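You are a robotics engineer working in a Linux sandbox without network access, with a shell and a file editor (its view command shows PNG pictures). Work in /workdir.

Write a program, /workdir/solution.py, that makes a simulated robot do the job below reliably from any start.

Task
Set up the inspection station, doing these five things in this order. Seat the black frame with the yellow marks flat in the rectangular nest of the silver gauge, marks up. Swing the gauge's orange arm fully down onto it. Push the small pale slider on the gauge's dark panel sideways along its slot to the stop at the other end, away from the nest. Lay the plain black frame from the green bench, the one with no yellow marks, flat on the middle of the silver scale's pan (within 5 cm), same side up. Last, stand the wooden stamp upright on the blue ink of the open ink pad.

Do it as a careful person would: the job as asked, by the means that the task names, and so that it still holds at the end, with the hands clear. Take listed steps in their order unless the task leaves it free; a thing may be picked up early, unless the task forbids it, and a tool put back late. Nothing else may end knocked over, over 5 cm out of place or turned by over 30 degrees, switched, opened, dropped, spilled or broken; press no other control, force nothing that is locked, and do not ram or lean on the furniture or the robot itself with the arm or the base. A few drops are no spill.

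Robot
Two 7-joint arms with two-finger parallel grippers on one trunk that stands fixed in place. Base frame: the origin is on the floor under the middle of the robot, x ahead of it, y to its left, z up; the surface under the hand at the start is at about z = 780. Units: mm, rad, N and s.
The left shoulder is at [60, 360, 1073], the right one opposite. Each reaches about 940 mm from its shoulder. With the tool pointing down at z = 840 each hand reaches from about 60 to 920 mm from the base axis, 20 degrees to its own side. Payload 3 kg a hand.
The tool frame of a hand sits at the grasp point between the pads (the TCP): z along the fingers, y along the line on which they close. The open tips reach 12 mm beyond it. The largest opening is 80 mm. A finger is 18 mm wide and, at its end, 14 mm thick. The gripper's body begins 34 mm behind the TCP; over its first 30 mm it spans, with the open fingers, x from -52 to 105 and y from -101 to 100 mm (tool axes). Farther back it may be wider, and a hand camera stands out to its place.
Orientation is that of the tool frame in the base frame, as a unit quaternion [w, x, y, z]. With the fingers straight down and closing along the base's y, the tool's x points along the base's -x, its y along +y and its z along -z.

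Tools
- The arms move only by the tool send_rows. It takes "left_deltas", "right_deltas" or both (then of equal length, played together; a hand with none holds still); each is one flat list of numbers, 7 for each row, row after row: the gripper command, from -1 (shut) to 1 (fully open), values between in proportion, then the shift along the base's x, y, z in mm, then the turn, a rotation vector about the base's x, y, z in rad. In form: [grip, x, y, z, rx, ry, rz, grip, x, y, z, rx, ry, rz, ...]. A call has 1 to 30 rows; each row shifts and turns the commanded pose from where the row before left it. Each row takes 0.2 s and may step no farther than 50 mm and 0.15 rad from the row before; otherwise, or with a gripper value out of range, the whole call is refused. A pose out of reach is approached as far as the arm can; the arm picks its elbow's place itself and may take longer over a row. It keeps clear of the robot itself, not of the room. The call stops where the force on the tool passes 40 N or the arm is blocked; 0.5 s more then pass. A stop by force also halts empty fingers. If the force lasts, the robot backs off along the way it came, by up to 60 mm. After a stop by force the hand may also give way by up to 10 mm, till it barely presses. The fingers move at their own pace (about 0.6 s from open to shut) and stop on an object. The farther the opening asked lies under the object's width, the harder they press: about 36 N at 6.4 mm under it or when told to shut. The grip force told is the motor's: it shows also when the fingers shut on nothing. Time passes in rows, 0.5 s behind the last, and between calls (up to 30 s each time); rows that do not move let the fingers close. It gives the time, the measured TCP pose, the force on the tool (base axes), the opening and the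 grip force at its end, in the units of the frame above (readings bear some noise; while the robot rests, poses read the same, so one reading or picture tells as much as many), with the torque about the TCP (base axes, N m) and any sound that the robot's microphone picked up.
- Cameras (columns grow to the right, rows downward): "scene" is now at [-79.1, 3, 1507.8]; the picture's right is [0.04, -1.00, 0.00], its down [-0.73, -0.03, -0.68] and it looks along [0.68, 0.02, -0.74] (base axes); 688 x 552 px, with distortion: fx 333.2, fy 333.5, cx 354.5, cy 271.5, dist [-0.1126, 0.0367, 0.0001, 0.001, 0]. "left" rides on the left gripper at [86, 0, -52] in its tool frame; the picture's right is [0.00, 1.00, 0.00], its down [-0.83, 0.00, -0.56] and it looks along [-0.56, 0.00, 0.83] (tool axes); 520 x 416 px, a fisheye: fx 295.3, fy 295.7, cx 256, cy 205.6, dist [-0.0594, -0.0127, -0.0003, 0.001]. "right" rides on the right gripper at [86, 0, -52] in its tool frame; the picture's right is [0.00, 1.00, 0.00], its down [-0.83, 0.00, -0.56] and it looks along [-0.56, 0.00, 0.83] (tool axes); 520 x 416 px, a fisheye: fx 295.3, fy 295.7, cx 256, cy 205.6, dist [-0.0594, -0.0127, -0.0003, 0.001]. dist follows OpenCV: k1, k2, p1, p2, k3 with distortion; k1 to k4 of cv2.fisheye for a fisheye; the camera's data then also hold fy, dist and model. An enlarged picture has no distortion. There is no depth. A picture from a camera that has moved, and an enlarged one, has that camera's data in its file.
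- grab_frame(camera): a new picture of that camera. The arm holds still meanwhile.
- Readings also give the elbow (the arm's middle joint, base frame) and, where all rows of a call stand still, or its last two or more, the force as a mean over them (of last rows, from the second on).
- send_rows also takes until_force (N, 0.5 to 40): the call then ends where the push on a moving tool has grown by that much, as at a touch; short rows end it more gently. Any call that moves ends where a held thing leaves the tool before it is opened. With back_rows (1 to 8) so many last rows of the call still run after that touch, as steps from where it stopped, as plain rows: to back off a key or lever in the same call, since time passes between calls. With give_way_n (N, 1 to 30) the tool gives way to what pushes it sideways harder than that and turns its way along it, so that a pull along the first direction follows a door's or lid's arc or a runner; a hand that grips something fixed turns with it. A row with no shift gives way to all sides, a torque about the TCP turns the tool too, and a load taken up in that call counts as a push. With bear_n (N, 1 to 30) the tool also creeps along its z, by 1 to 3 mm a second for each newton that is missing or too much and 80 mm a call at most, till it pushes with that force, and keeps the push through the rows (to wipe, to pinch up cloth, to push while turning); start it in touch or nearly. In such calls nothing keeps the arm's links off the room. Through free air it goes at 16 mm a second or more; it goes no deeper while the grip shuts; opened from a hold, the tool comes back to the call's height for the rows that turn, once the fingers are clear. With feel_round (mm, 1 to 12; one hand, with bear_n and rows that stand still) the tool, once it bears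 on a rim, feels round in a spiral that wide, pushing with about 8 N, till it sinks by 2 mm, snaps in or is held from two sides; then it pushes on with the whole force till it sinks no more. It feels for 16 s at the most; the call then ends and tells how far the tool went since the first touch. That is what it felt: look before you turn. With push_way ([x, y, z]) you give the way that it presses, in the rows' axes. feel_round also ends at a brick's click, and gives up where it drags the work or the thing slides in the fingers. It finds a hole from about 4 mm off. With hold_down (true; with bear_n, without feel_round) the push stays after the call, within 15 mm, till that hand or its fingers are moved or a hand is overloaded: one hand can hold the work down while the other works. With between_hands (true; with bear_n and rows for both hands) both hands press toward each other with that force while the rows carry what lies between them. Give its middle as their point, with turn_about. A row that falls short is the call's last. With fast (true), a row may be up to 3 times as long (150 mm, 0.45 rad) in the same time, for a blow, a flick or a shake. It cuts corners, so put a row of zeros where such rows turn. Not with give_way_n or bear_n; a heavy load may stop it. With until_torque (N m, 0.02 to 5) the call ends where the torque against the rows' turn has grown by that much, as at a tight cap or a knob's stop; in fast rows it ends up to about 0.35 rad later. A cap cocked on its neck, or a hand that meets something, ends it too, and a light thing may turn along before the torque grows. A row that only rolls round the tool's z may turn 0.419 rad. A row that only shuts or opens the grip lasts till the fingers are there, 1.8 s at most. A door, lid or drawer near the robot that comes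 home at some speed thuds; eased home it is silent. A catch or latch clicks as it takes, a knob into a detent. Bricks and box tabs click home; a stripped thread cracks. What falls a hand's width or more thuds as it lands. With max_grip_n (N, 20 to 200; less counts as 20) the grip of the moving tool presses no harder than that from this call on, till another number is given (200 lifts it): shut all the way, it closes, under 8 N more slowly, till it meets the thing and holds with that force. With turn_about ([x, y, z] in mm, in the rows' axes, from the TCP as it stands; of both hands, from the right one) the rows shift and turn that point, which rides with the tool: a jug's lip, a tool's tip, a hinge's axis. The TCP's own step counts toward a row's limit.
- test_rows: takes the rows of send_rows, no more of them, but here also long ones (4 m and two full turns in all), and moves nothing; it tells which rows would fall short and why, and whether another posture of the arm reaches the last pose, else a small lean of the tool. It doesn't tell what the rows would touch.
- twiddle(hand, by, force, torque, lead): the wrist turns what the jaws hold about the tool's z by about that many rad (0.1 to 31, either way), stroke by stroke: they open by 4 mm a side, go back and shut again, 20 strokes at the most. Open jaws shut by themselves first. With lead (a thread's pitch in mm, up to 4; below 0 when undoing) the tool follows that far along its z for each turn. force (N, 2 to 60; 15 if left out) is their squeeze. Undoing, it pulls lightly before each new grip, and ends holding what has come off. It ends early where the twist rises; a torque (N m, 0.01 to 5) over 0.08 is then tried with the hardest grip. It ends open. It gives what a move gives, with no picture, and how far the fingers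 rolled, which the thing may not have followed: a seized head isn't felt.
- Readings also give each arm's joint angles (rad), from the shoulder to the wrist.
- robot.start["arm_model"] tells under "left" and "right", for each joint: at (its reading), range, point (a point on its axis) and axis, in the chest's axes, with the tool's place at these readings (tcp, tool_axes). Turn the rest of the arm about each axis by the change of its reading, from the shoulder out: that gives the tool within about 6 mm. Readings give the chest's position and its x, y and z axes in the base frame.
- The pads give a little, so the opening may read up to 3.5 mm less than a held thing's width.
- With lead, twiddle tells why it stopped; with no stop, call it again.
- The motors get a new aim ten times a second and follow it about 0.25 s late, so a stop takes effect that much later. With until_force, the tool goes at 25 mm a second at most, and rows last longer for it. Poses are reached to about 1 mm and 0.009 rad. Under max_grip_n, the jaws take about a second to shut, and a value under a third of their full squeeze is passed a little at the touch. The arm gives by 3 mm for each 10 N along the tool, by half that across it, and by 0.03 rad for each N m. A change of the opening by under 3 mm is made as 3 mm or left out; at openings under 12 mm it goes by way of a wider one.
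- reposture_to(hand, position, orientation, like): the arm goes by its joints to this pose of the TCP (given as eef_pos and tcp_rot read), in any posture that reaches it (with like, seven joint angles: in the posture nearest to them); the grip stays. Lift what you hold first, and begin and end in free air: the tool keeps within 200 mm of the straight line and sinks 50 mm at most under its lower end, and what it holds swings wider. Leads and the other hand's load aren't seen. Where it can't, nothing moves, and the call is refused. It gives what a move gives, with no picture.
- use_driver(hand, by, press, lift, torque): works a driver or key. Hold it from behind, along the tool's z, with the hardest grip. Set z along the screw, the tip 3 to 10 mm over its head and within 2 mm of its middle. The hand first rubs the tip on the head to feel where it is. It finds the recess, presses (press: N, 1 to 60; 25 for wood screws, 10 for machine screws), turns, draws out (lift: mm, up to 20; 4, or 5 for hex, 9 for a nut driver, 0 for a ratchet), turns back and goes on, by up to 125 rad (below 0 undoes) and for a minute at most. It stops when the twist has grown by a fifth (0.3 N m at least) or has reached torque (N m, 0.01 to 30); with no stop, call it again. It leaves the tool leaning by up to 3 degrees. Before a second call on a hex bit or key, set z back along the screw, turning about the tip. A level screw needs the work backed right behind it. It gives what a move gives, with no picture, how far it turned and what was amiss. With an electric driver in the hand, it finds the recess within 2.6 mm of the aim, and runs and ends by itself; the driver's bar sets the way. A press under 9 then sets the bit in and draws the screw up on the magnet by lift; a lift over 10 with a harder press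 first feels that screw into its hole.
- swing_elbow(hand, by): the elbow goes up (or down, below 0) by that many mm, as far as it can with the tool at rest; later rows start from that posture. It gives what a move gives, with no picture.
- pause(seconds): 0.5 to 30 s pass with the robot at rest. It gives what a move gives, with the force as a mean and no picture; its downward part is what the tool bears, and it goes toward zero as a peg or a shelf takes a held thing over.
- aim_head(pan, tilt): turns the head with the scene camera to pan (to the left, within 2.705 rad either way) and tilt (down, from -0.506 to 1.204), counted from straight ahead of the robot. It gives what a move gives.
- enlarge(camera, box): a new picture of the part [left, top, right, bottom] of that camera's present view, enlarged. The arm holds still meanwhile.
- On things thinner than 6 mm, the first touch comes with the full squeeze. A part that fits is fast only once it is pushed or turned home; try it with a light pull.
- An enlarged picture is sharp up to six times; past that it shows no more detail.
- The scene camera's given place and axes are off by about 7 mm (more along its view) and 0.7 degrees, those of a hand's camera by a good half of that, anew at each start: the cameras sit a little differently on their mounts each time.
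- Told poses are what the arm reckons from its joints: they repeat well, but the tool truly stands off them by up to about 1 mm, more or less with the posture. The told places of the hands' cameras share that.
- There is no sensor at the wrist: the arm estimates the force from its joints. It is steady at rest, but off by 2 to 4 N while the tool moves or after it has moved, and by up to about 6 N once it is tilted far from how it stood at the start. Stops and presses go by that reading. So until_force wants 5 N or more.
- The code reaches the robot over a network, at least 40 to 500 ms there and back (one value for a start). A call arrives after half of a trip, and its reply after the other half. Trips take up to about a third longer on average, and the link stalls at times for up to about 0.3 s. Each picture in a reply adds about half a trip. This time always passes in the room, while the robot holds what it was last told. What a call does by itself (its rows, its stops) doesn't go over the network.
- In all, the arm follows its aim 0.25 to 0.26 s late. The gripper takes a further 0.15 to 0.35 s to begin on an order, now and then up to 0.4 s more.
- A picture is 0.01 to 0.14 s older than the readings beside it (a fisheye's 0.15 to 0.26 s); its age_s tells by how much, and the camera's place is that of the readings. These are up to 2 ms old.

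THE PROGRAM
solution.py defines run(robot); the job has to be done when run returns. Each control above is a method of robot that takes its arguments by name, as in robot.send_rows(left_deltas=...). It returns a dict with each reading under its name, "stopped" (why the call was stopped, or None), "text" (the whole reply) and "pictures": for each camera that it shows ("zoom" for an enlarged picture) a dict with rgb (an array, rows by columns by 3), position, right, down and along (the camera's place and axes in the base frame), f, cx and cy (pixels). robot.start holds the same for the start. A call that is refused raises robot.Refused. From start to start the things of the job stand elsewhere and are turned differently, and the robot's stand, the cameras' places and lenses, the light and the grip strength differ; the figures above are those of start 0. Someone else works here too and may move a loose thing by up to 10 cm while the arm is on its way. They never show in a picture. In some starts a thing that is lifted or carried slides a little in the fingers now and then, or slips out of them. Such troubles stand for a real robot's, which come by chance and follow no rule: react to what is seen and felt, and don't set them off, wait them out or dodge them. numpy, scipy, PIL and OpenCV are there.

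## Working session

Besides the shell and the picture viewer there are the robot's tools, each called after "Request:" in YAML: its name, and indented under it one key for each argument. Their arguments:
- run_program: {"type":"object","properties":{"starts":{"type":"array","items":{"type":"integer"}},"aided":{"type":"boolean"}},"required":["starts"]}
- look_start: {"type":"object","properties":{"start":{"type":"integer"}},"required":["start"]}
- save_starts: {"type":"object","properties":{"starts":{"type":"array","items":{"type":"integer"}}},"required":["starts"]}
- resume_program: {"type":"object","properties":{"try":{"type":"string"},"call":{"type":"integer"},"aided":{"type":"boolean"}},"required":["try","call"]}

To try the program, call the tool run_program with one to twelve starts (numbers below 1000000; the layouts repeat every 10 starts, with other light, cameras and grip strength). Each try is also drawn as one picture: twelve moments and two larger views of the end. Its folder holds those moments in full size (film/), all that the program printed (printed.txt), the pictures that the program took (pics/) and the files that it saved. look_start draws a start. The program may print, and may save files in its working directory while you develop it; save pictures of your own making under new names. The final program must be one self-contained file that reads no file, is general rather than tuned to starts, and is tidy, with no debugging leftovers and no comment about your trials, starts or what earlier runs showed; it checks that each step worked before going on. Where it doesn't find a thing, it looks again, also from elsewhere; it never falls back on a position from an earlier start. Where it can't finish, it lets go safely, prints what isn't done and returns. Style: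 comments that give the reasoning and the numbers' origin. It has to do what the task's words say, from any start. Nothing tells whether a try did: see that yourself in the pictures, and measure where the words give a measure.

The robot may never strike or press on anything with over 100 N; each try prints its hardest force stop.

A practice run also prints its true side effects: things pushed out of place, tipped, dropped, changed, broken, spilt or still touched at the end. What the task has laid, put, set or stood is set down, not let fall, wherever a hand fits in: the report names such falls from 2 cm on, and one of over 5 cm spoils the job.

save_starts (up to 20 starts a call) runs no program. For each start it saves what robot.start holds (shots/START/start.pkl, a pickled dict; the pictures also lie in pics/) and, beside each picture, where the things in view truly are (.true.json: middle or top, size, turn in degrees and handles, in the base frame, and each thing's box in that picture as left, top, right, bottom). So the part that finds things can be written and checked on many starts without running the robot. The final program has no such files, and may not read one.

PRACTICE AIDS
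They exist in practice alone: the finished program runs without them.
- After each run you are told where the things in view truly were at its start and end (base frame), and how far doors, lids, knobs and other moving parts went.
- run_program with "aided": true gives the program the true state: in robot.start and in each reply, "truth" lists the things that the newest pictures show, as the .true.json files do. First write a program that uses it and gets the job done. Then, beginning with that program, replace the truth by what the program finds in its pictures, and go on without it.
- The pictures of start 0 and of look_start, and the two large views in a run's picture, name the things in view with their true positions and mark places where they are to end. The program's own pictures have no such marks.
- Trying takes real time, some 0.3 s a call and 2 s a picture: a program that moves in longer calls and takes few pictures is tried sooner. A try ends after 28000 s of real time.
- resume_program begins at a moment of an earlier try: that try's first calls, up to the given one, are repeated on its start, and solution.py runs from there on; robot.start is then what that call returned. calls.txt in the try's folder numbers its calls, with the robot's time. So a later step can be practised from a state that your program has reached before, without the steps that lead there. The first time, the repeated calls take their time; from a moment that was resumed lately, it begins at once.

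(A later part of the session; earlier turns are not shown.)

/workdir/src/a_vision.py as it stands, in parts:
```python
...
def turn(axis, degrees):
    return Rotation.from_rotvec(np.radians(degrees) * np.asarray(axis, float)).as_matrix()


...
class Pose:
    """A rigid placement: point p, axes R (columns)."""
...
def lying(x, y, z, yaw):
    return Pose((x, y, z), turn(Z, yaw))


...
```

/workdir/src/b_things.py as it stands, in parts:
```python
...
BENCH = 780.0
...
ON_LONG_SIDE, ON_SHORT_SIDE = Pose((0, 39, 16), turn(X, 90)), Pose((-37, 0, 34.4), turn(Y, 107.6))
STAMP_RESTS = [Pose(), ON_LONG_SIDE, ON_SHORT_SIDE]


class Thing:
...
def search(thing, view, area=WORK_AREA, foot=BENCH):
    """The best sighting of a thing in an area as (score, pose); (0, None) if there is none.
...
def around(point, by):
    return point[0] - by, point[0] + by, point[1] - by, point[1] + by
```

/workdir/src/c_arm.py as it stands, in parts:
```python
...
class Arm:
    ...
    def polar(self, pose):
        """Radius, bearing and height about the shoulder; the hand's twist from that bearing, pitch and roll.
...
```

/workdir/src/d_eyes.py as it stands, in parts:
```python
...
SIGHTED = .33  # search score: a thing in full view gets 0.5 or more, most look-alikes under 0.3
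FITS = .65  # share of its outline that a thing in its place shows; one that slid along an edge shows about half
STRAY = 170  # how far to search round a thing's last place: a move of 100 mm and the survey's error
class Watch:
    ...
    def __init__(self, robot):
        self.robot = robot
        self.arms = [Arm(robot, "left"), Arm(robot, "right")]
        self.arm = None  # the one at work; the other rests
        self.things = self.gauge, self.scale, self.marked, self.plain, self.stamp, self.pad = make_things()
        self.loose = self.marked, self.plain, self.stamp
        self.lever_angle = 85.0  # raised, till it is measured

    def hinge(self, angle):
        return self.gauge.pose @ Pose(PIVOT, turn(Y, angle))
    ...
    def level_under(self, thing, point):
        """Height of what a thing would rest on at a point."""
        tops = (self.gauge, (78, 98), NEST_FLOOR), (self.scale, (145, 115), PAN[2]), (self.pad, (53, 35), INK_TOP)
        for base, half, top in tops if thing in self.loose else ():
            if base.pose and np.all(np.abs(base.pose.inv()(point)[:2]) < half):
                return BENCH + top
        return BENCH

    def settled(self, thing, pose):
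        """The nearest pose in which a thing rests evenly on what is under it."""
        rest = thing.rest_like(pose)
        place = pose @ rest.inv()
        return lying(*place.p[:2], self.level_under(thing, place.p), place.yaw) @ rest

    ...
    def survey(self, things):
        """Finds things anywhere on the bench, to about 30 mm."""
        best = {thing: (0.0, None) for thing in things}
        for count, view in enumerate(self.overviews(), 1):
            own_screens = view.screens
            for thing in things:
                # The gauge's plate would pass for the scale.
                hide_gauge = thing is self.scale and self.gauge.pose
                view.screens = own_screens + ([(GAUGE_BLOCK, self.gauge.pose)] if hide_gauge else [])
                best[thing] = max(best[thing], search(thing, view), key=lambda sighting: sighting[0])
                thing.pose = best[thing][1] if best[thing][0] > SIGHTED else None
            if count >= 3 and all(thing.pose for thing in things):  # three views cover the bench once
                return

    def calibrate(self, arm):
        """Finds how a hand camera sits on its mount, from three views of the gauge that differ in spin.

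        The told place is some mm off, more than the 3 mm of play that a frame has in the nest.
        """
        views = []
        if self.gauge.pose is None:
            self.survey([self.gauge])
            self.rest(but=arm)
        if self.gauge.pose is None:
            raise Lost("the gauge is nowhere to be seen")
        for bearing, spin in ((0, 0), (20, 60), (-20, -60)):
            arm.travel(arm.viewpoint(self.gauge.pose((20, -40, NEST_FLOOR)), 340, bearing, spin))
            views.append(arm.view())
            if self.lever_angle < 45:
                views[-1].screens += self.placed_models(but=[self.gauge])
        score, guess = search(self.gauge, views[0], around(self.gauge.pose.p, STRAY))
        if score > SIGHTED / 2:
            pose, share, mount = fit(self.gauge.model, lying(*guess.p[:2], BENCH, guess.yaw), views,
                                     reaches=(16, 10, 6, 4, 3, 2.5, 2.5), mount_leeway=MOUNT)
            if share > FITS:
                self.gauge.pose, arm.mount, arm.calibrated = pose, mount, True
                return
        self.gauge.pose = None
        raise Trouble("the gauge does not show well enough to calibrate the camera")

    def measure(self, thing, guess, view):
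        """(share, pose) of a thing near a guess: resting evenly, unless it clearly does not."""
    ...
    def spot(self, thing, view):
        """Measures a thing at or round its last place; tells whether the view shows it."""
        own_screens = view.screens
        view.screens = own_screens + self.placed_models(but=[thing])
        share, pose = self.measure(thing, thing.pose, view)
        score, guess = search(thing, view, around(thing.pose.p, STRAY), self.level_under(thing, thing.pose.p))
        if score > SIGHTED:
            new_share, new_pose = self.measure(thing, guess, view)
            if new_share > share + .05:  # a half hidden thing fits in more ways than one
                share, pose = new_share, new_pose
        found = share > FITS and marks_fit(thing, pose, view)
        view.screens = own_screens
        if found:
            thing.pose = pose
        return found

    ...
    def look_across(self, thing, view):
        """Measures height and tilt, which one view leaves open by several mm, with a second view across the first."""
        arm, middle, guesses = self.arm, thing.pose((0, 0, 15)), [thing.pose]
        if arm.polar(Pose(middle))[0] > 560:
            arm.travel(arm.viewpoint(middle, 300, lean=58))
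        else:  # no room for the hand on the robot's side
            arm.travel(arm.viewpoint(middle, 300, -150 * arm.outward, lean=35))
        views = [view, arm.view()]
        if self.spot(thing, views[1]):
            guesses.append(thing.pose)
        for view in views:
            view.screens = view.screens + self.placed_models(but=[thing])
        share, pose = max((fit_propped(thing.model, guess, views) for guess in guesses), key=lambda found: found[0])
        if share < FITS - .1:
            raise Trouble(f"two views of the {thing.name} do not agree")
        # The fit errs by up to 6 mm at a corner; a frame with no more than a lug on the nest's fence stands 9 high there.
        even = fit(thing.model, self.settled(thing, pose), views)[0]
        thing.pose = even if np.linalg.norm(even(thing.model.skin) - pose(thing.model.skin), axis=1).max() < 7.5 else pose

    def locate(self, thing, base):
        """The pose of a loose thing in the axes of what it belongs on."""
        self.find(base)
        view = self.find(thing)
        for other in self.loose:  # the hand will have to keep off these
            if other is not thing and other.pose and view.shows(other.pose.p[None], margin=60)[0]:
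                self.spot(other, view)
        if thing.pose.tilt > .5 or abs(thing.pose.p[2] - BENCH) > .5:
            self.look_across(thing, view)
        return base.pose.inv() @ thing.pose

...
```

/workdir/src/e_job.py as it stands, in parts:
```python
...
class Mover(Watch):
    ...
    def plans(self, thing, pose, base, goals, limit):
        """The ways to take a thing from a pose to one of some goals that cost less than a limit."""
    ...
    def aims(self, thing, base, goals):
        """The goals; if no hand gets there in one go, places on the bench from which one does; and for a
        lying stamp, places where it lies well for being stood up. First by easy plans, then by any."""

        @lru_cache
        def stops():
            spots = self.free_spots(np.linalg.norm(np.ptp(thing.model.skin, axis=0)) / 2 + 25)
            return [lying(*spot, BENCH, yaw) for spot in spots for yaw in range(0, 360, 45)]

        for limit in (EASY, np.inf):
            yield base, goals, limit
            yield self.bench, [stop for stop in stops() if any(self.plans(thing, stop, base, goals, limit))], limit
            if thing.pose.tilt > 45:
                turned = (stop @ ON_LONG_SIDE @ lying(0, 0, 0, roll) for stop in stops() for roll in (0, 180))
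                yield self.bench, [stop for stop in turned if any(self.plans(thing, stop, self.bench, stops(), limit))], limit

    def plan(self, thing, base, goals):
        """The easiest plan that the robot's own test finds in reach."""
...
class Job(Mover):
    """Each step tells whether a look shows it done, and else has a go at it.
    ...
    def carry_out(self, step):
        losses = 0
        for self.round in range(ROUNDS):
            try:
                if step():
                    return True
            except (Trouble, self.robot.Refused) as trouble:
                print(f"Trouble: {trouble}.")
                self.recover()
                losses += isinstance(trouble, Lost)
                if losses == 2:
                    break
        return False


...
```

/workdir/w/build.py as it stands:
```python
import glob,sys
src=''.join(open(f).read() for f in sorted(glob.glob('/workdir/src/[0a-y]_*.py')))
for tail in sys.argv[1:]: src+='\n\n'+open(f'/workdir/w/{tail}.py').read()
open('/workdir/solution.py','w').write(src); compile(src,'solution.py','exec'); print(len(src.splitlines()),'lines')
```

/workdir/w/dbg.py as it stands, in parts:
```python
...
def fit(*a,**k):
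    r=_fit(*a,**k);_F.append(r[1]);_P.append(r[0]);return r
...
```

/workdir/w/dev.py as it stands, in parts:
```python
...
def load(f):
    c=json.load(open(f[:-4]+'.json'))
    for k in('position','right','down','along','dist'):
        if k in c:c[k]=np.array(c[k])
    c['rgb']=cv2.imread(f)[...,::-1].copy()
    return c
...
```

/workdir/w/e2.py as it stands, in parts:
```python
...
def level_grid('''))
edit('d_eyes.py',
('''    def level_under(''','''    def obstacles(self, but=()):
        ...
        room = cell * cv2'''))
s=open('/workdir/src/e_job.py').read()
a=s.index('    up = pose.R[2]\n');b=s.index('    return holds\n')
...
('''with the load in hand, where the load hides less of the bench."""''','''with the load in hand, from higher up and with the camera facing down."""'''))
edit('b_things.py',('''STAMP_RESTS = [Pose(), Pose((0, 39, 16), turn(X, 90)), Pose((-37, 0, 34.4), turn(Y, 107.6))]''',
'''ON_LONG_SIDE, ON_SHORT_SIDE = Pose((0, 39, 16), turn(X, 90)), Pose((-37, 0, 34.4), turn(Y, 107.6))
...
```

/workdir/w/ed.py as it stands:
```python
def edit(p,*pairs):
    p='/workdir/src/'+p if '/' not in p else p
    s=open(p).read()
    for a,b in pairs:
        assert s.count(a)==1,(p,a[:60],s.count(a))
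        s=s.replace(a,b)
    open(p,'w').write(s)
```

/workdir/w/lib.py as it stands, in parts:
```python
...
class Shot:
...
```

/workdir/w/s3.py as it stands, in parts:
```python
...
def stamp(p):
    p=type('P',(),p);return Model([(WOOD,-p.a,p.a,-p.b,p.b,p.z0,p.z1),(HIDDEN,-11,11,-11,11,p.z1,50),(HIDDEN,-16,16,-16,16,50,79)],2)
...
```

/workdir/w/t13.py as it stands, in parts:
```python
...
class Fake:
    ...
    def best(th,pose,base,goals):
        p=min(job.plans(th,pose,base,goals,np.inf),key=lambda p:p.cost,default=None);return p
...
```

```bash
cd /workdir && python3 - <<'E'
import sys;sys.path.insert(0,'w')
from ed import edit
edit('b_things.py',
("STAMP_RESTS = [Pose(), ON_LONG_SIDE, ON_SHORT_SIDE]\n",
"""STAMP_RESTS = [Pose(), ON_LONG_SIDE, ON_SHORT_SIDE]
ON_SHORT_EDGE = Pose((0, 0, 10.4), turn(Y, 20))  # let go like this, it rocks back onto its foot
"""))
edit('d_eyes.py',
("""                thing.pose = best[thing][1] if best[thing][0] > SIGHTED else None
            if count >= 3 and all(thing.pose for thing in things):  # three views cover the bench once
                return
""","""                thing.pose = best[thing][1] if best[thing][0] > GLIMPSED else None
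            if count >= 3 and all(score > SIGHTED for score, _ in best.values()):  # three views cover the bench once
                return
"""),
("""FITS = .65""","""GLIMPSED = .16  # what a tilted or half hidden thing gets: worth a close look
FITS = .65"""),
("        if score > SIGHTED / 2:\n","        if score > GLIMPSED:\n"),
("""        score, guess = search(thing, view, around(thing.pose.p, STRAY), self.level_under(thing, thing.pose.p))
        if score > SIGHTED:
            new_share, new_pose = self.measure(thing, guess, view)
            if new_share > share + .05:  # a half hidden thing fits in more ways than one
                share, pose = new_share, new_pose
""","""        level, loose = self.level_under(thing, thing.pose.p), thing in self.loose
        for foot in (level, BENCH + 35):  # a thing that has fallen may be propped up on the gauge
            score, guess = search(thing, view, around(thing.pose.p, STRAY), foot)
            if score > (GLIMPSED if loose else SIGHTED):
                new_share, new_pose = self.measure(thing, guess, view)
                if new_share > share + .05:  # a half hidden thing fits in more ways than one
                    share, pose = new_share, new_pose
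            if share > FITS or not loose:
                break
"""),
("""        # The fit errs by up to 6 mm at a corner; a frame with no more than a lug on the nest's fence stands 9 high there.
        even = fit(thing.model, self.settled(thing, pose), views)[0]
        thing.pose = even if np.linalg.norm(even(thing.model.skin) - pose(thing.model.skin), axis=1).max() < 7.5 else pose
""","""        # The fit errs by up to 6 mm at a corner and 3 in height. A frame with no more than a lug
        # on the nest's fence stands 9 high there, and one on a folded cloth lies 6 high.
        even = fit(thing.model, self.settled(thing, pose), views)[0]
        off = pose(thing.model.skin) - even(thing.model.skin)
        thing.pose = even if np.linalg.norm(off, axis=1).max() < 7.5 and off[:, 2].mean() < 3.5 else pose
"""),
("""        if thing.pose.tilt > .5 or abs(thing.pose.p[2] - BENCH) > .5:
            self.look_across""","""        if self.troubled or thing.pose.tilt > .5 or abs(thing.pose.p[2] - BENCH) > .5:
            self.look_across"""),
("""        self.lever_angle = 85.0  # raised, till it is measured
""","""        self.lever_angle = 85.0  # raised, till it is measured
        self.troubled = False  # the last attempt went wrong
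"""))
edit('e_job.py',
("""                yield self.bench, [stop for stop in turned if any(self.plans(thing, stop, self.bench, stops(), limit))], limit
""","""                yield self.bench, [stop for stop in turned if any(self.plans(thing, stop, self.bench, stops(), limit))], limit
                yield self.bench, [stop @ ON_SHORT_EDGE @ lying(0, 0, 0, roll) for stop in stops() for roll in (0, 180)], limit
"""),
("""        """+'"""'+"""The goals; if no hand gets there in one go, places on the bench from which one does; and for a
        lying stamp, places where it lies well for being stood up. First by easy plans, then by any."""+'"""',
"""        """+'"""'+"""The goals; if no hand gets there in one go, places on the bench from which one does; and for a
        lying stamp, places where it lies better or nearly stands. First by easy plans, then by any."""+'"""'),
("""                if step():
                    return True
            except (Trouble, self.robot.Refused) as trouble:
                print(f"Trouble: {trouble}.")
""","""                done, self.troubled = step(), False
                if done:
                    return True
            except (Trouble, self.robot.Refused) as trouble:
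                print(f"Trouble: {trouble}.")
                self.troubled = True
"""))
E
cd w && cat > t17.py <<'E'
from lib import *
import time
class Fake:
    start=pickle.load(open('/workdir/shots/0/start.pkl','rb'));Refused=RuntimeError
s=Shot('015_start20',279);job=Job(Fake())
for t in job.things:t.pose=s.poses[t.name]
job.lever_angle=0;job.stamp.rests=STAMP_RESTS
st=job.stamp;G=[lying(0,0,14,y) for y in(0,180)]
job.free_spots=lambda r:[np.array(p) for p in((485,60),(350,-75),(375,110))]
rng=np.random.default_rng(0);c=Counter();t0=time.time()
for k in range(25):
    Q=st.pose if k==0 else lying(rng.uniform(250,560),rng.uniform(-330,-20),780,rng.uniform(0,360))@ON_SHORT_SIDE@lying(0,0,0,180*(k%2))
    st.pose=Q
    for n,(place,aims,limit) in enumerate(job.aims(st,job.pad,G)):
        p=min(job.plans(st,Q,place,aims,limit),key=lambda p:p.cost,default=None)
        if p:print(k,n,round(p.cost),p.hold.width,np.round(p.arm.polar(Q@p.hold.pose)),np.round(p.arm.polar(p.base.pose@p.goal@p.hold.pose)),round(time.time()-t0));break
    else:print(k,'none',np.round(Q.p),round(Q.yaw))
E
python3 t17.py
```

```text
0 3 26 31 [504.  38. 800.  95.  18.   0.] [407.  42. 849.  93. -70.   0.] 1
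1 3 26 31 [ 727.  -56.  800. -110.   18.    0.] [ 523.  -33.  849. -102.  -70.   -0.] 2
2 3 26 31 [345.  52. 800.  97.  18.   0.] [407.  42. 849.  93. -70.   0.] 3
3 3 26 31 [435.  35. 800. -19.  18.   0.] [390.  44. 849.   1. -70.  -0.] 3
4 3 45 31 [ 666.  -41.  800. -138.   18.    0.] [ 534.  -34.  849. -146.  -70.    0.] 4
5 3 26 31 [453.   2. 800.  80.  18.  -0.] [395.  43. 849.  47. -70.   0.] 5
6 3 29 31 [483. -63. 800.  77.  18.   0.] [389. -40. 849.  40. -70.   0.] 6
7 3 26 31 [ 633.  -61.  800. -109.   18.    0.] [ 523.  -33.  849. -102.  -70.   -0.] 7
8 none [311. -93. 814.] 53
9 3 27 31 [ 700.  -55.  800. -126.   18.    0.] [ 523.  -33.  849. -102.  -70.   -0.] 9
10 3 25 31 [531.  25. 800.  29.  18.   0.] [552.  55. 849.  35. -70.   0.] 10
11 3 25 31 [693. -53. 800. -79.  18.   0.] [511. -34. 849. -56. -70.   0.] 11
12 3 25 31 [649. -51. 800. -17.  18.   0.] [504. -35. 849. -10. -70.   0.] 12
13 3 27 31 [468.  39. 800. 117.  18.   0.] [407.  42. 849.  93. -70.   0.] 12
14 3 25 31 [572. -59. 800.  -5.  18.   0.] [385. -38. 849.  -7. -70.   0.] 13
15 3 26 31 [673. -58. 800.  19.  18.  -0.] [506. -57. 849.  12. -70.   0.] 14
16 3 24 31 [458.  11. 800.  34.  18.   0.] [552.  55. 849.  35. -70.   0.] 15
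17 3 33 31 [346.  50. 800.  53.  18.   0.] [395.  43. 849.  47. -70.   0.] 16
18 3 26 31 [ 500.  -55.  800. -104.   18.    0.] [ 523.  -33.  849. -102.  -70.    0.] 17
19 none [ 389. -295.  814.] 162
20 3 29 31 [471.  13. 800. 185.  18.   0.] [610.  44. 849. 136. -70.   0.] 19
21 3 26 31 [701. -62. 800. -86.  18.   0.] [511. -34. 849. -56. -70.   0.] 20
22 3 24 31 [374.  16. 800.  46.  18.   0.] [586.  43. 849.  47. -70.   0.] 20
23 3 52 31 [449. -58. 800.  10.  18.  -0.] [506. -57. 849.  12. -70.   0.] 21
24 3 26 31 [325.  42. 800. 112.  18.   0.] [407.  42. 849.  93. -70.   0.] 22
```

```bash
cd /workdir && python3 w/build.py dbg dropf
```

```text
1407 lines
```

Request:
run_program:
  starts: [20,21,24,28,29,33,35,37]
  aided: true

```text
start 20: the program ran to its end; ended at 621 s after 262 calls; force stops 0; side effects: none; picture: runs/016_start20/film.png
truly, at the start (base frame, mm): yellow-marked master frame middle [565.0, 70.0, 798.0], turned 162.0 degrees; gauge nest top [785.0, 92.0, 792.0], turned -90.0 degrees; gauge arm middle [922.0, 85.0, 935.0], turned to 85.0 degrees (shut 0.0, open 108.0); gauge switch middle [760.0, -62.0, 833.0], slid to 0.0 (shut 0.0, open 18.0); plastic frame middle [333.0, -229.0, 798.0], turned -39.0 degrees; kitchen scale pan top [838.0, -270.0, 798.0], turned -90.0 degrees; rubber stamp middle [260.0, -40.0, 819.0], turned 94.0 degrees; ink pad top [253.0, 65.0, 794.0], turned 7.0 degrees; plastic offcut middle [515.0, 251.0, 787.0], turned -102.0 degrees; offcut tin middle [550.0, 235.0, 797.0], turned -87.0 degrees; blue wiping cloth middle [565.0, -320.0, 783.0], its own corners [[501.0, -263.0, 781.0], [500.0, -269.0, 783.0], [503.0, -269.0, 784.0], [506.0, -264.0, 786.0]], 27% lying open; plastic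 offcut middle [551.0, 251.0, 787.0], turned -85.0 degrees; plastic offcut middle [500.0, -169.0, 783.0], turned -87.0 degrees; sprue nippers middle [563.0, 352.0, 785.0], turned 6.0 degrees; kitchen scale tare button middle [707.0, -344.0, 799.0], slid to -0.0 (shut 0.0, open 2.0); plastic offcut middle [510.0, -109.0, 783.0], turned -63.0 degrees
truly, at the end (base frame, mm): yellow-marked master frame middle [784.0, 93.0, 810.0], turned -90.0 degrees; gauge nest top [785.0, 92.0, 792.0], turned -90.0 degrees; gauge arm middle [837.0, 85.0, 851.0], turned to -0.2 degrees (shut 0.0, open 108.0); gauge switch middle [760.0, -80.0, 833.0], slid to 18.0 (shut 0.0, open 18.0); plastic frame middle [838.0, -271.0, 816.0], turned -90.0 degrees; kitchen scale pan top [838.0, -270.0, 798.0], turned -90.0 degrees; rubber stamp middle [252.0, 68.0, 833.0], turned 7.0 degrees; ink pad top [252.0, 69.0, 794.0], turned 7.0 degrees; count key middle [487.0, -509.0, 824.0], slid to -0.0 (shut 0.0, open 5.0); zero key middle [487.0, -534.0, 824.0], slid to -0.0 (shut 0.0, open 5.0); hand brush middle [520.0, -810.0, 919.0], turned -87.0 degrees; black nipper handle middle [556.0, 393.0, 785.0], turned to 20.0 degrees (shut 0.0, open 20.0)
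truly, parts that move: gauge arm turns from 0 (shut) to 108 (open) degrees: 85 at the start, -0.2 to 85 on the way, -0.2 at the end; gauge switch slides from 0 (shut) to 18 (open) mm: 0 at the start, 0 to 18 on the way, 18 at the end; kitchen scale tare button slides from 0 (shut) to 2 (open) mm: -0 at the start, -0 to -0 on the way, -0 at the end; count key slides from 0 (shut) to 5 (open) mm: -0 at the start, -0 to -0 on the way, -0 at the end; black nipper handle turns from 0 (shut) to 20 (open) degrees: 20 at the start, 20 to 20 on the way, 20 at the end; zero key slides from 0 (shut) to 5 (open) mm: -0 at the start, -0 to -0 on the way, -0 at the end; small spray bottle trigger turns from 0 (shut) to 20 (open) degrees: -0 at the start, -0 to -0 on the way, -0 at the end; top drawer slides from 0 (shut) to 380 (open) mm: 0 at the start, 0 to 0 on the way, 0 at the end
Trouble: the left hand lost its hold.
Trouble: the left hand lost its hold.
Trouble: the right hand lost its hold.
Trouble: the right hand lost its hold.
Trouble: the right hand lost its hold.
Trouble: the left hand lost its hold.
The inspection station is set up.

start 21: the program ran to its end; ended at 500 s after 232 calls; force stops 0; side effects: none; picture: runs/016_start21/film.png
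truly, at the start (base frame, mm): yellow-marked master frame middle [581.0, -131.0, 798.0], turned -179.0 degrees; gauge nest top [785.0, -108.0, 792.0], turned -90.0 degrees; gauge arm middle [922.0, -115.0, 935.0], turned to 85.0 degrees (shut 0.0, open 108.0); gauge switch middle [760.0, -262.0, 833.0], slid to 0.0 (shut 0.0, open 18.0); plastic frame middle [315.0, -483.0, 798.0], turned -15.0 degrees; kitchen scale pan top [838.0, -470.0, 798.0], turned -90.0 degrees; rubber stamp middle [449.0, -333.0, 819.0], turned 95.0 degrees; ink pad top [382.0, 0.0, 794.0], turned 8.0 degrees; offcut tin middle [550.0, 35.0, 797.0], turned -87.0 degrees; ink pad middle [377.0, 36.0, 788.0], turned 8.0 degrees; sprue nippers middle [563.0, 152.0, 785.0], turned 6.0 degrees
truly, at the end (base frame, mm): yellow-marked master frame middle [786.0, -106.0, 810.0], turned -89.0 degrees; gauge nest top [785.0, -108.0, 792.0], turned -90.0 degrees; gauge arm middle [837.0, -115.0, 851.0], turned to -0.2 degrees (shut 0.0, open 108.0); gauge switch middle [760.0, -280.0, 833.0], slid to 18.0 (shut 0.0, open 18.0); plastic frame middle [838.0, -469.0, 816.0], turned -89.0 degrees; kitchen scale pan top [838.0, -470.0, 798.0], turned -90.0 degrees; rubber stamp middle [382.0, -1.0, 833.0], turned -172.0 degrees; ink pad top [382.0, 0.0, 794.0], turned 8.0 degrees; stretch film roll middle [580.0, 760.0, 905.0], turned -90.0 degrees; count key middle [487.0, -709.0, 824.0], slid to -0.0 (shut 0.0, open 5.0); blue wiping cloth middle [565.0, -520.0, 783.0], its own corners [[501.0, -463.0, 781.0], [500.0, -469.0, 783.0], [503.0, -469.0, 784.0], [506.0, -464.0, 786.0]], 27% lying open; zero key middle [487.0, -734.0, 824.0], slid to -0.0 (shut 0.0, open 5.0); plastic offcut middle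 [500.0, -369.0, 783.0], turned -87.0 degrees
truly, parts that move: gauge arm turns from 0 (shut) to 108 (open) degrees: 85 at the start, -0.2 to 85 on the way, -0.2 at the end; gauge switch slides from 0 (shut) to 18 (open) mm: 0 at the start, 0 to 18 on the way, 18 at the end; count key slides from 0 (shut) to 5 (open) mm: -0 at the start, -0 to -0 on the way, -0 at the end; zero key slides from 0 (shut) to 5 (open) mm: -0 at the start, -0 to -0 on the way, -0 at the end; black nipper handle turns from 0 (shut) to 20 (open) degrees: 20 at the start, 20 to 20 on the way, 20 at the end; kitchen scale tare button slides from 0 (shut) to 2 (open) mm: -0 at the start, -0 to -0 on the way, -0 at the end; small spray bottle trigger turns from 0 (shut) to 20 (open) degrees: -0 at the start, -0 to -0 on the way, -0 at the end; top drawer slides from 0 (shut) to 380 (open) mm: 0 at the start, 0 to 0 on the way, 0 at the end
Trouble: the right hand lost its hold.
Trouble: the right hand lost its hold.
Trouble: the right hand lost its hold.
Trouble: the right hand lost its hold.
Trouble: the right hand lost its hold.
The inspection station is set up.

start 24: the program ran to its end; ended at 667 s after 279 calls; force stops 0; side effects: none; picture: runs/016_start24/film.png
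truly, at the start (base frame, mm): yellow-marked master frame middle [521.0, -145.0, 798.0], turned -167.0 degrees; gauge nest top [785.0, -108.0, 792.0], turned -90.0 degrees; gauge arm middle [922.0, -115.0, 935.0], turned to 85.0 degrees (shut 0.0, open 108.0); gauge switch middle [760.0, -262.0, 833.0], slid to 0.0 (shut 0.0, open 18.0); plastic frame middle [337.0, -372.0, 798.0], turned -150.0 degrees; kitchen scale pan top [838.0, -470.0, 798.0], turned -90.0 degrees; rubber stamp middle [285.0, 3.0, 819.0], turned 122.0 degrees; ink pad top [257.0, 236.0, 794.0], turned 171.0 degrees; ink pad middle [251.0, 200.0, 788.0], turned 171.0 degrees; blue wiping cloth middle [565.0, -520.0, 783.0], its own corners [[501.0, -463.0, 781.0], [500.0, -469.0, 783.0], [503.0, -469.0, 784.0], [506.0, -464.0, 786.0]], 27% lying open; offcut tin middle [550.0, 35.0, 797.0], turned -87.0 degrees; sprue nippers middle [563.0, 151.0, 785.0], turned 6.0 degrees
truly, at the end (base frame, mm): yellow-marked master frame middle [785.0, -108.0, 810.0], turned -90.0 degrees; gauge nest top [785.0, -108.0, 792.0], turned -90.0 degrees; gauge arm middle [837.0, -115.0, 851.0], turned to -0.2 degrees (shut 0.0, open 108.0); gauge switch middle [760.0, -280.0, 833.0], slid to 18.0 (shut 0.0, open 18.0); plastic frame middle [840.0, -471.0, 816.0], turned -90.0 degrees; kitchen scale pan top [838.0, -470.0, 798.0], turned -90.0 degrees; rubber stamp middle [256.0, 234.0, 833.0], turned 171.0 degrees; ink pad top [257.0, 236.0, 794.0], turned 171.0 degrees; stretch film roll middle [580.0, 760.0, 905.0], turned -90.0 degrees; count key middle [487.0, -709.0, 824.0], slid to -0.0 (shut 0.0, open 5.0); blue wiping cloth middle [565.0, -520.0, 783.0], its own corners [[501.0, -463.0, 781.0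], [500.0, -469.0, 783.0], [503.0, -469.0, 784.0], [507.0, -464.0, 786.0]], 27% lying open; zero key middle [487.0, -734.0, 824.0], slid to -0.0 (shut 0.0, open 5.0)
truly, parts that move: gauge arm turns from 0 (shut) to 108 (open) degrees: 85 at the start, -0.2 to 85.1 on the way, -0.2 at the end; gauge switch slides from 0 (shut) to 18 (open) mm: 0 at the start, 0 to 18 on the way, 18 at the end; count key slides from 0 (shut) to 5 (open) mm: -0 at the start, -0 to -0 on the way, -0 at the end; zero key slides from 0 (shut) to 5 (open) mm: -0 at the start, -0 to -0 on the way, -0 at the end; kitchen scale tare button slides from 0 (shut) to 2 (open) mm: -0 at the start, -0 to -0 on the way, -0 at the end; black nipper handle turns from 0 (shut) to 20 (open) degrees: 20 at the start, 20 to 20 on the way, 20 at the end; small spray bottle trigger turns from 0 (shut) to 20 (open) degrees: -0 at the start, -0 to -0 on the way, -0 at the end; top drawer slides from 0 (shut) to 380 (open) mm: 0 at the start, 0 to 0 on the way, 0 at the end
Trouble: the right hand lost its hold.
Trouble: the right hand lost its hold.
Trouble: the plain frame may have moved.
Trouble: the right hand lost its hold.
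Trouble: the right hand lost its hold.
Trouble: the left hand lost its hold.
Trouble: the left hand lost its hold.
The inspection station is set up.

start 28: the program ran to its end; ended at 620 s after 284 calls; force stops 0; side effects: none; picture: runs/016_start28/film.png
truly, at the start (base frame, mm): yellow-marked master frame middle [540.0, 257.0, 798.0], turned -90.0 degrees; gauge nest top [785.0, 292.0, 792.0], turned -90.0 degrees; gauge arm middle [922.0, 285.0, 935.0], turned to 85.0 degrees (shut 0.0, open 108.0); gauge switch middle [760.0, 138.0, 833.0], slid to 0.0 (shut 0.0, open 18.0); plastic frame middle [301.0, -85.0, 798.0], turned 28.0 degrees; kitchen scale pan top [838.0, -70.0, 798.0], turned -90.0 degrees; rubber stamp middle [395.0, 290.0, 819.0], turned -52.0 degrees; ink pad top [290.0, 511.0, 794.0], turned 13.0 degrees; blue wiping cloth middle [565.0, -120.0, 783.0], its own corners [[501.0, -63.0, 781.0], [500.0, -69.0, 783.0], [503.0, -69.0, 784.0], [506.0, -64.0, 786.0]], 27% lying open; count key middle [487.0, -309.0, 824.0], slid to -0.0 (shut 0.0, open 5.0); offcut tin middle [550.0, 435.0, 797.0], turned -87.0 degrees
truly, at the end (base frame, mm): yellow-marked master frame middle [785.0, 293.0, 810.0], turned -90.0 degrees; gauge nest top [785.0, 292.0, 792.0], turned -90.0 degrees; gauge arm middle [837.0, 285.0, 851.0], turned to -0.2 degrees (shut 0.0, open 108.0); gauge switch middle [760.0, 120.0, 833.0], slid to 18.0 (shut 0.0, open 18.0); plastic frame middle [838.0, -72.0, 816.0], turned -90.0 degrees; kitchen scale pan top [838.0, -70.0, 798.0], turned -90.0 degrees; rubber stamp middle [290.0, 511.0, 833.0], turned 13.0 degrees; ink pad top [290.0, 511.0, 794.0], turned 13.0 degrees; hand brush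 middle [520.0, -610.0, 919.0], turned -87.0 degrees; zero key middle [487.0, -334.0, 824.0], slid to -0.0 (shut 0.0, open 5.0); plastic offcut middle [515.0, 451.0, 787.0], turned -102.0 degrees; offcut tin middle [550.0, 435.0, 797.0], turned -87.0 degrees; sprue nippers middle [563.0, 552.0, 785.0], turned 6.0 degrees; plastic offcut middle [551.0, 451.0, 787.0], turned -85.0 degrees; plastic offcut middle [533.0, 423.0, 787.0], turned -85.0 degrees; count key middle [487.0, -309.0, 824.0], slid to -0.0 (shut 0.0, open 5.0)
truly, parts that move: gauge arm turns from 0 (shut) to 108 (open) degrees: 85 at the start, -0.2 to 85 on the way, -0.2 at the end; gauge switch slides from 0 (shut) to 18 (open) mm: 0 at the start, 0 to 18 on the way, 18 at the end; count key slides from 0 (shut) to 5 (open) mm: -0 at the start, -0 to -0 on the way, -0 at the end; black nipper handle turns from 0 (shut) to 20 (open) degrees: 20 at the start, 20 to 20 on the way, 20 at the end; zero key slides from 0 (shut) to 5 (open) mm: -0 at the start, -0 to -0 on the way, -0 at the end; top drawer slides from 0 (shut) to 380 (open) mm: 0 at the start, 0 to 0 on the way, 0 at the end; kitchen scale tare button slides from 0 (shut) to 2 (open) mm: -0 at the start, -0 to -0 on the way, -0 at the end; small spray bottle trigger turns from 0 (shut) to 20 (open) degrees: -0 at the start, -0 to -0 on the way, -0 at the end
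Trouble: the left hand lost its hold.
Trouble: the right hand lost its hold.
Trouble: the right hand lost its hold.
Trouble: the left hand lost its hold.
Trouble: the left hand lost its hold.
The inspection station is set up.

start 29: the program ran to its end; ended at 654 s after 286 calls; force stops 0; side effects: none; picture: runs/016_start29/film.png
truly, at the start (base frame, mm): yellow-marked master frame middle [553.0, -166.0, 798.0], turned 1.0 degrees; gauge nest top [785.0, -108.0, 792.0], turned -90.0 degrees; gauge arm middle [922.0, -115.0, 935.0], turned to 85.0 degrees (shut 0.0, open 108.0); gauge switch middle [760.0, -262.0, 833.0], slid to 0.0 (shut 0.0, open 18.0); plastic frame middle [344.0, -303.0, 798.0], turned 176.0 degrees; kitchen scale pan top [838.0, -470.0, 798.0], turned -90.0 degrees; rubber stamp middle [296.0, -116.0, 819.0], turned 92.0 degrees; ink pad top [260.0, 238.0, 794.0], turned -122.0 degrees; ink pad middle [291.0, 219.0, 788.0], turned -122.0 degrees; plastic offcut middle [533.0, 23.0, 787.0], turned -85.0 degrees; offcut tin middle [550.0, 35.0, 797.0], turned -87.0 degrees; sprue nippers middle [563.0, 151.0, 785.0], turned 6.0 degrees; blue wiping cloth middle [565.0, -520.0, 783.0], its own corners [[501.0, -463.0, 781.0], [500.0, -469.0, 783.0], [503.0, -469.0, 784.0], [506.0, -464.0, 786.0]], 27% lying open; black nipper handle middle [556.0, 193.0, 785.0], turned to 20.0 degrees (shut 0.0, open 20.0)
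truly, at the end (base frame, mm): yellow-marked master frame middle [786.0, -109.0, 810.0], turned -90.0 degrees; gauge nest top [785.0, -108.0, 792.0], turned -90.0 degrees; gauge arm middle [837.0, -115.0, 851.0], turned to -0.2 degrees (shut 0.0, open 108.0); gauge switch middle [760.0, -280.0, 833.0], slid to 18.0 (shut 0.0, open 18.0); plastic frame middle [838.0, -473.0, 816.0], turned -90.0 degrees; kitchen scale pan top [838.0, -470.0, 798.0], turned -90.0 degrees; rubber stamp middle [257.0, 240.0, 833.0], turned -120.0 degrees; ink pad top [260.0, 238.0, 794.0], turned -122.0 degrees; stretch film roll middle [580.0, 760.0, 905.0], turned -90.0 degrees; count key middle [487.0, -709.0, 824.0], slid to -0.0 (shut 0.0, open 5.0); blue wiping cloth middle [565.0, -520.0, 783.0], its own corners [[501.0, -463.0, 781.0], [500.0, -469.0, 783.0], [503.0, -469.0, 784.0], [506.0, -464.0, 786.0]], 27% lying open; zero key middle [487.0, -734.0, 824.0], slid to -0.0 (shut 0.0, open 5.0)
truly, parts that move: gauge arm turns from 0 (shut) to 108 (open) degrees: 85 at the start, -0.2 to 85 on the way, -0.2 at the end; gauge switch slides from 0 (shut) to 18 (open) mm: 0 at the start, 0 to 18 on the way, 18 at the end; black nipper handle turns from 0 (shut) to 20 (open) degrees: 20 at the start, 20 to 20 on the way, 20 at the end; count key slides from 0 (shut) to 5 (open) mm: -0 at the start, -0 to -0 on the way, -0 at the end; zero key slides from 0 (shut) to 5 (open) mm: -0 at the start, -0 to -0 on the way, -0 at the end; kitchen scale tare button slides from 0 (shut) to 2 (open) mm: -0 at the start, -0 to -0 on the way, -0 at the end; top drawer slides from 0 (shut) to 380 (open) mm: 0 at the start, 0 to 0 on the way, 0 at the end; small spray bottle trigger turns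 from 0 (shut) to 20 (open) degrees: -0 at the start, -0 to -0 on the way, -0 at the end
Trouble: the right hand lost its hold.
Trouble: the right hand lost its hold.
Trouble: the right hand lost its hold.
Trouble: the right hand lost its hold.
Trouble: the right hand lost its hold.
Trouble: the right hand lost its hold.
Trouble: the left hand lost its hold.
The inspection station is set up.

start 33: the program ran to its end; ended at 577 s after 249 calls; force stops 0; side effects: none; picture: runs/016_start33/film.png
truly, at the start (base frame, mm): yellow-marked master frame middle [456.0, -184.0, 798.0], turned 9.0 degrees; gauge nest top [785.0, -108.0, 792.0], turned -90.0 degrees; gauge arm middle [922.0, -115.0, 935.0], turned to 85.0 degrees (shut 0.0, open 108.0); gauge switch middle [760.0, -262.0, 833.0], slid to 0.0 (shut 0.0, open 18.0); plastic frame middle [376.0, -503.0, 798.0], turned -5.0 degrees; kitchen scale pan top [838.0, -470.0, 798.0], turned -90.0 degrees; rubber stamp middle [282.0, -218.0, 819.0], turned 44.0 degrees; ink pad top [293.0, 87.0, 794.0], turned -62.0 degrees; plastic offcut middle [500.0, -369.0, 783.0], turned -87.0 degrees; plastic offcut middle [510.0, -309.0, 783.0], turned -63.0 degrees; blue wiping cloth middle [565.0, -520.0, 783.0], its own corners [[501.0, -463.0, 781.0], [500.0, -469.0, 783.0], [503.0, -469.0, 784.0], [506.0, -464.0, 786.0]], 27% lying open; offcut tin middle [550.0, 35.0, 797.0], turned -87.0 degrees
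truly, at the end (base frame, mm): yellow-marked master frame middle [786.0, -109.0, 810.0], turned -90.0 degrees; gauge nest top [785.0, -108.0, 792.0], turned -90.0 degrees; gauge arm middle [837.0, -115.0, 851.0], turned to -0.2 degrees (shut 0.0, open 108.0); gauge switch middle [760.0, -280.0, 833.0], slid to 18.0 (shut 0.0, open 18.0); plastic frame middle [838.0, -471.0, 816.0], turned -90.0 degrees; kitchen scale pan top [838.0, -470.0, 798.0], turned -90.0 degrees; rubber stamp middle [292.0, 88.0, 833.0], turned -62.0 degrees; ink pad top [293.0, 87.0, 794.0], turned -62.0 degrees; stretch film roll middle [580.0, 760.0, 905.0], turned -90.0 degrees; count key middle [487.0, -709.0, 824.0], slid to -0.0 (shut 0.0, open 5.0); blue wiping cloth middle [565.0, -520.0, 783.0], its own corners [[501.0, -463.0, 781.0], [500.0, -469.0, 783.0], [503.0, -469.0, 784.0], [506.0, -464.0, 786.0]], 27% lying open; plastic offcut middle [500.0, -369.0, 783.0], turned -87.0 degrees
truly, parts that move: gauge arm turns from 0 (shut) to 108 (open) degrees: 85 at the start, -0.2 to 85.1 on the way, -0.2 at the end; gauge switch slides from 0 (shut) to 18 (open) mm: 0 at the start, 0 to 18 on the way, 18 at the end; count key slides from 0 (shut) to 5 (open) mm: -0 at the start, -0 to -0 on the way, -0 at the end; zero key slides from 0 (shut) to 5 (open) mm: -0 at the start, -0 to -0 on the way, -0 at the end; kitchen scale tare button slides from 0 (shut) to 2 (open) mm: -0 at the start, -0 to -0 on the way, -0 at the end; top drawer slides from 0 (shut) to 380 (open) mm: 0 at the start, 0 to 0 on the way, 0 at the end; middle drawer slides from 0 (shut) to 380 (open) mm: 0 at the start, 0 to 0 on the way, 0 at the end; black nipper handle turns from 0 (shut) to 20 (open) degrees: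 20 at the start, 20 to 20 on the way, 20 at the end
Trouble: the right hand lost its hold.
Trouble: the right hand lost its hold.
Trouble: the right hand lost its hold.
Trouble: the right hand lost its hold.
Trouble: the left hand lost its hold.
The inspection station is set up.

start 35: the program ran to its end; ended at 707 s after 278 calls; force stops 0; side effects: none; picture: runs/016_start35/film.png
truly, at the start (base frame, mm): yellow-marked master frame middle [567.0, 24.0, 798.0], turned 13.0 degrees; gauge nest top [785.0, 92.0, 792.0], turned -90.0 degrees; gauge arm middle [922.0, 85.0, 935.0], turned to 85.0 degrees (shut 0.0, open 108.0); gauge switch middle [760.0, -62.0, 833.0], slid to 0.0 (shut 0.0, open 18.0); plastic frame middle [301.0, -321.0, 798.0], turned 19.0 degrees; kitchen scale pan top [838.0, -270.0, 798.0], turned -90.0 degrees; rubber stamp middle [398.0, -124.0, 819.0], turned 87.0 degrees; ink pad top [350.0, 387.0, 794.0], turned 87.0 degrees; plastic offcut middle [500.0, -169.0, 783.0], turned -87.0 degrees; blue wiping cloth middle [565.0, -320.0, 783.0], its own corners [[501.0, -263.0, 781.0], [500.0, -269.0, 783.0], [503.0, -269.0, 784.0], [506.0, -264.0, 786.0]], 27% lying open; plastic offcut middle [549.0, -145.0, 783.0], turned -23.0 degrees; plastic offcut middle [510.0, -109.0, 783.0], turned -63.0 degrees; offcut tin middle [550.0, 235.0, 797.0], turned -87.0 degrees; sprue nippers middle [563.0, 352.0, 785.0], turned 6.0 degrees; plastic offcut middle [515.0, 251.0, 787.0], turned -102.0 degrees; black nipper handle middle [556.0, 393.0, 785.0], turned to 20.0 degrees (shut 0.0, open 20.0)
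truly, at the end (base frame, mm): yellow-marked master frame middle [786.0, 92.0, 810.0], turned -90.0 degrees; gauge nest top [785.0, 92.0, 792.0], turned -90.0 degrees; gauge arm middle [837.0, 85.0, 851.0], turned to -0.2 degrees (shut 0.0, open 108.0); gauge switch middle [760.0, -80.0, 833.0], slid to 18.0 (shut 0.0, open 18.0); plastic frame middle [838.0, -271.0, 816.0], turned -90.0 degrees; kitchen scale pan top [838.0, -270.0, 798.0], turned -90.0 degrees; rubber stamp middle [349.0, 387.0, 833.0], turned 87.0 degrees; ink pad top [350.0, 387.0, 794.0], turned 87.0 degrees; count key middle [487.0, -509.0, 824.0], slid to -0.0 (shut 0.0, open 5.0); hand brush middle [520.0, -810.0, 919.0], turned -87.0 degrees; black nipper handle middle [556.0, 393.0, 785.0], turned to 20.0 degrees (shut 0.0, open 20.0)
truly, parts that move: gauge arm turns from 0 (shut) to 108 (open) degrees: 85 at the start, -0.2 to 85.2 on the way, -0.2 at the end; gauge switch slides from 0 (shut) to 18 (open) mm: 0 at the start, 0 to 18 on the way, 18 at the end; black nipper handle turns from 0 (shut) to 20 (open) degrees: 20 at the start, 20 to 20 on the way, 20 at the end; count key slides from 0 (shut) to 5 (open) mm: -0 at the start, -0 to -0 on the way, -0 at the end; zero key slides from 0 (shut) to 5 (open) mm: -0 at the start, -0 to -0 on the way, -0 at the end; kitchen scale tare button slides from 0 (shut) to 2 (open) mm: -0 at the start, -0 to -0 on the way, -0 at the end; top drawer slides from 0 (shut) to 380 (open) mm: 0 at the start, 0 to 0 on the way, 0 at the end; small spray bottle trigger turns from 0 (shut) to 20 (open) degrees: -0 at the start, -0 to -0 on the way, -0 at the end
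Trouble: the marked frame may have moved.
Trouble: the left hand lost its hold.
Trouble: the left hand lost its hold.
Trouble: the right hand lost its hold.
Trouble: the right hand lost its hold.
Trouble: the left hand lost its hold.
Trouble: the left hand lost its hold.
The inspection station is set up.

start 37: the program ran to its end; ended at 1052 s after 432 calls; force stops 0; side effects: none; picture: runs/016_start37/film.png
truly, at the start (base frame, mm): yellow-marked master frame middle [415.0, -296.0, 798.0], turned -92.0 degrees; gauge nest top [785.0, -158.0, 792.0], turned -90.0 degrees; gauge arm middle [922.0, -165.0, 935.0], turned to 85.0 degrees (shut 0.0, open 108.0); gauge switch middle [760.0, -312.0, 833.0], slid to 0.0 (shut 0.0, open 18.0); plastic frame middle [395.0, -535.0, 798.0], turned -179.0 degrees; kitchen scale pan top [838.0, -520.0, 798.0], turned -90.0 degrees; rubber stamp middle [270.0, -202.0, 819.0], turned 49.0 degrees; ink pad top [387.0, -76.0, 794.0], turned -13.0 degrees; ink pad middle [395.0, -41.0, 788.0], turned -13.0 degrees; offcut tin middle [550.0, -15.0, 797.0], turned -87.0 degrees; sprue nippers middle [563.0, 102.0, 785.0], turned 6.0 degrees; black nipper handle middle [556.0, 143.0, 785.0], turned to 20.0 degrees (shut 0.0, open 20.0)
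truly, at the end (base frame, mm): yellow-marked master frame middle [787.0, -157.0, 810.0], turned -90.0 degrees; gauge nest top [785.0, -158.0, 792.0], turned -90.0 degrees; gauge arm middle [837.0, -165.0, 851.0], turned to -0.2 degrees (shut 0.0, open 108.0); gauge switch middle [760.0, -330.0, 833.0], slid to 18.0 (shut 0.0, open 18.0); plastic frame middle [836.0, -519.0, 816.0], turned -89.0 degrees; kitchen scale pan top [838.0, -520.0, 798.0], turned -90.0 degrees; rubber stamp middle [387.0, -77.0, 833.0], turned -13.0 degrees; ink pad top [387.0, -76.0, 794.0], turned -13.0 degrees; stretch film roll middle [580.0, 710.0, 905.0], turned -90.0 degrees; plastic offcut middle [500.0, -419.0, 783.0], turned -87.0 degrees; blue wiping cloth middle [564.0, -569.0, 783.0], its own corners [[501.0, -513.0, 781.0], [500.0, -517.0, 783.0], [502.0, -519.0, 785.0], [506.0, -513.0, 786.0]], 27% lying open; plastic offcut middle [549.0, -395.0, 783.0], turned -23.0 degrees; emergency stop knob middle [748.0, 575.0, 860.0], slid to 0.0 (shut 0.0, open 7.0); plastic offcut middle [510.0, -359.0, 783.0], turned -63.0 degrees
truly, parts that move: gauge arm turns from 0 (shut) to 108 (open) degrees: 85 at the start, -0.2 to 85 on the way, -0.2 at the end; gauge switch slides from 0 (shut) to 18 (open) mm: 0 at the start, 0 to 18 on the way, 18 at the end; black nipper handle turns from 0 (shut) to 20 (open) degrees: 20 at the start, 20 to 20 on the way, 20 at the end; emergency stop knob slides from 0 (shut) to 7 (open) mm: 0 at the start, 0 to 0 on the way, 0 at the end; top drawer slides from 0 (shut) to 380 (open) mm: 0 at the start, 0 to 0 on the way, 0 at the end; middle drawer slides from 0 (shut) to 380 (open) mm: 0 at the start, 0 to 0 on the way, 0 at the end; count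 key slides from 0 (shut) to 5 (open) mm: -0 at the start, -0 to -0 on the way, -0 at the end; kitchen scale tare button slides from 0 (shut) to 2 (open) mm: -0 at the start, -0 to -0 on the way, -0 at the end
Trouble: the marked frame may have moved.
Trouble: the left hand lost its hold.
Trouble: the left hand lost its hold.
Trouble: the right hand lost its hold.
Trouble: the right hand lost its hold.
Trouble: the right hand lost its hold.
Trouble: the right hand lost its hold.
Trouble: the stamp may have moved.
Trouble: the left hand lost its hold.
Trouble: the right hand lost its hold.
Trouble: the stamp may have moved.
Trouble: the right hand lost its hold.
Trouble: the right hand lost its hold.
Trouble: the right hand lost its hold.
The inspection station is set up.
```

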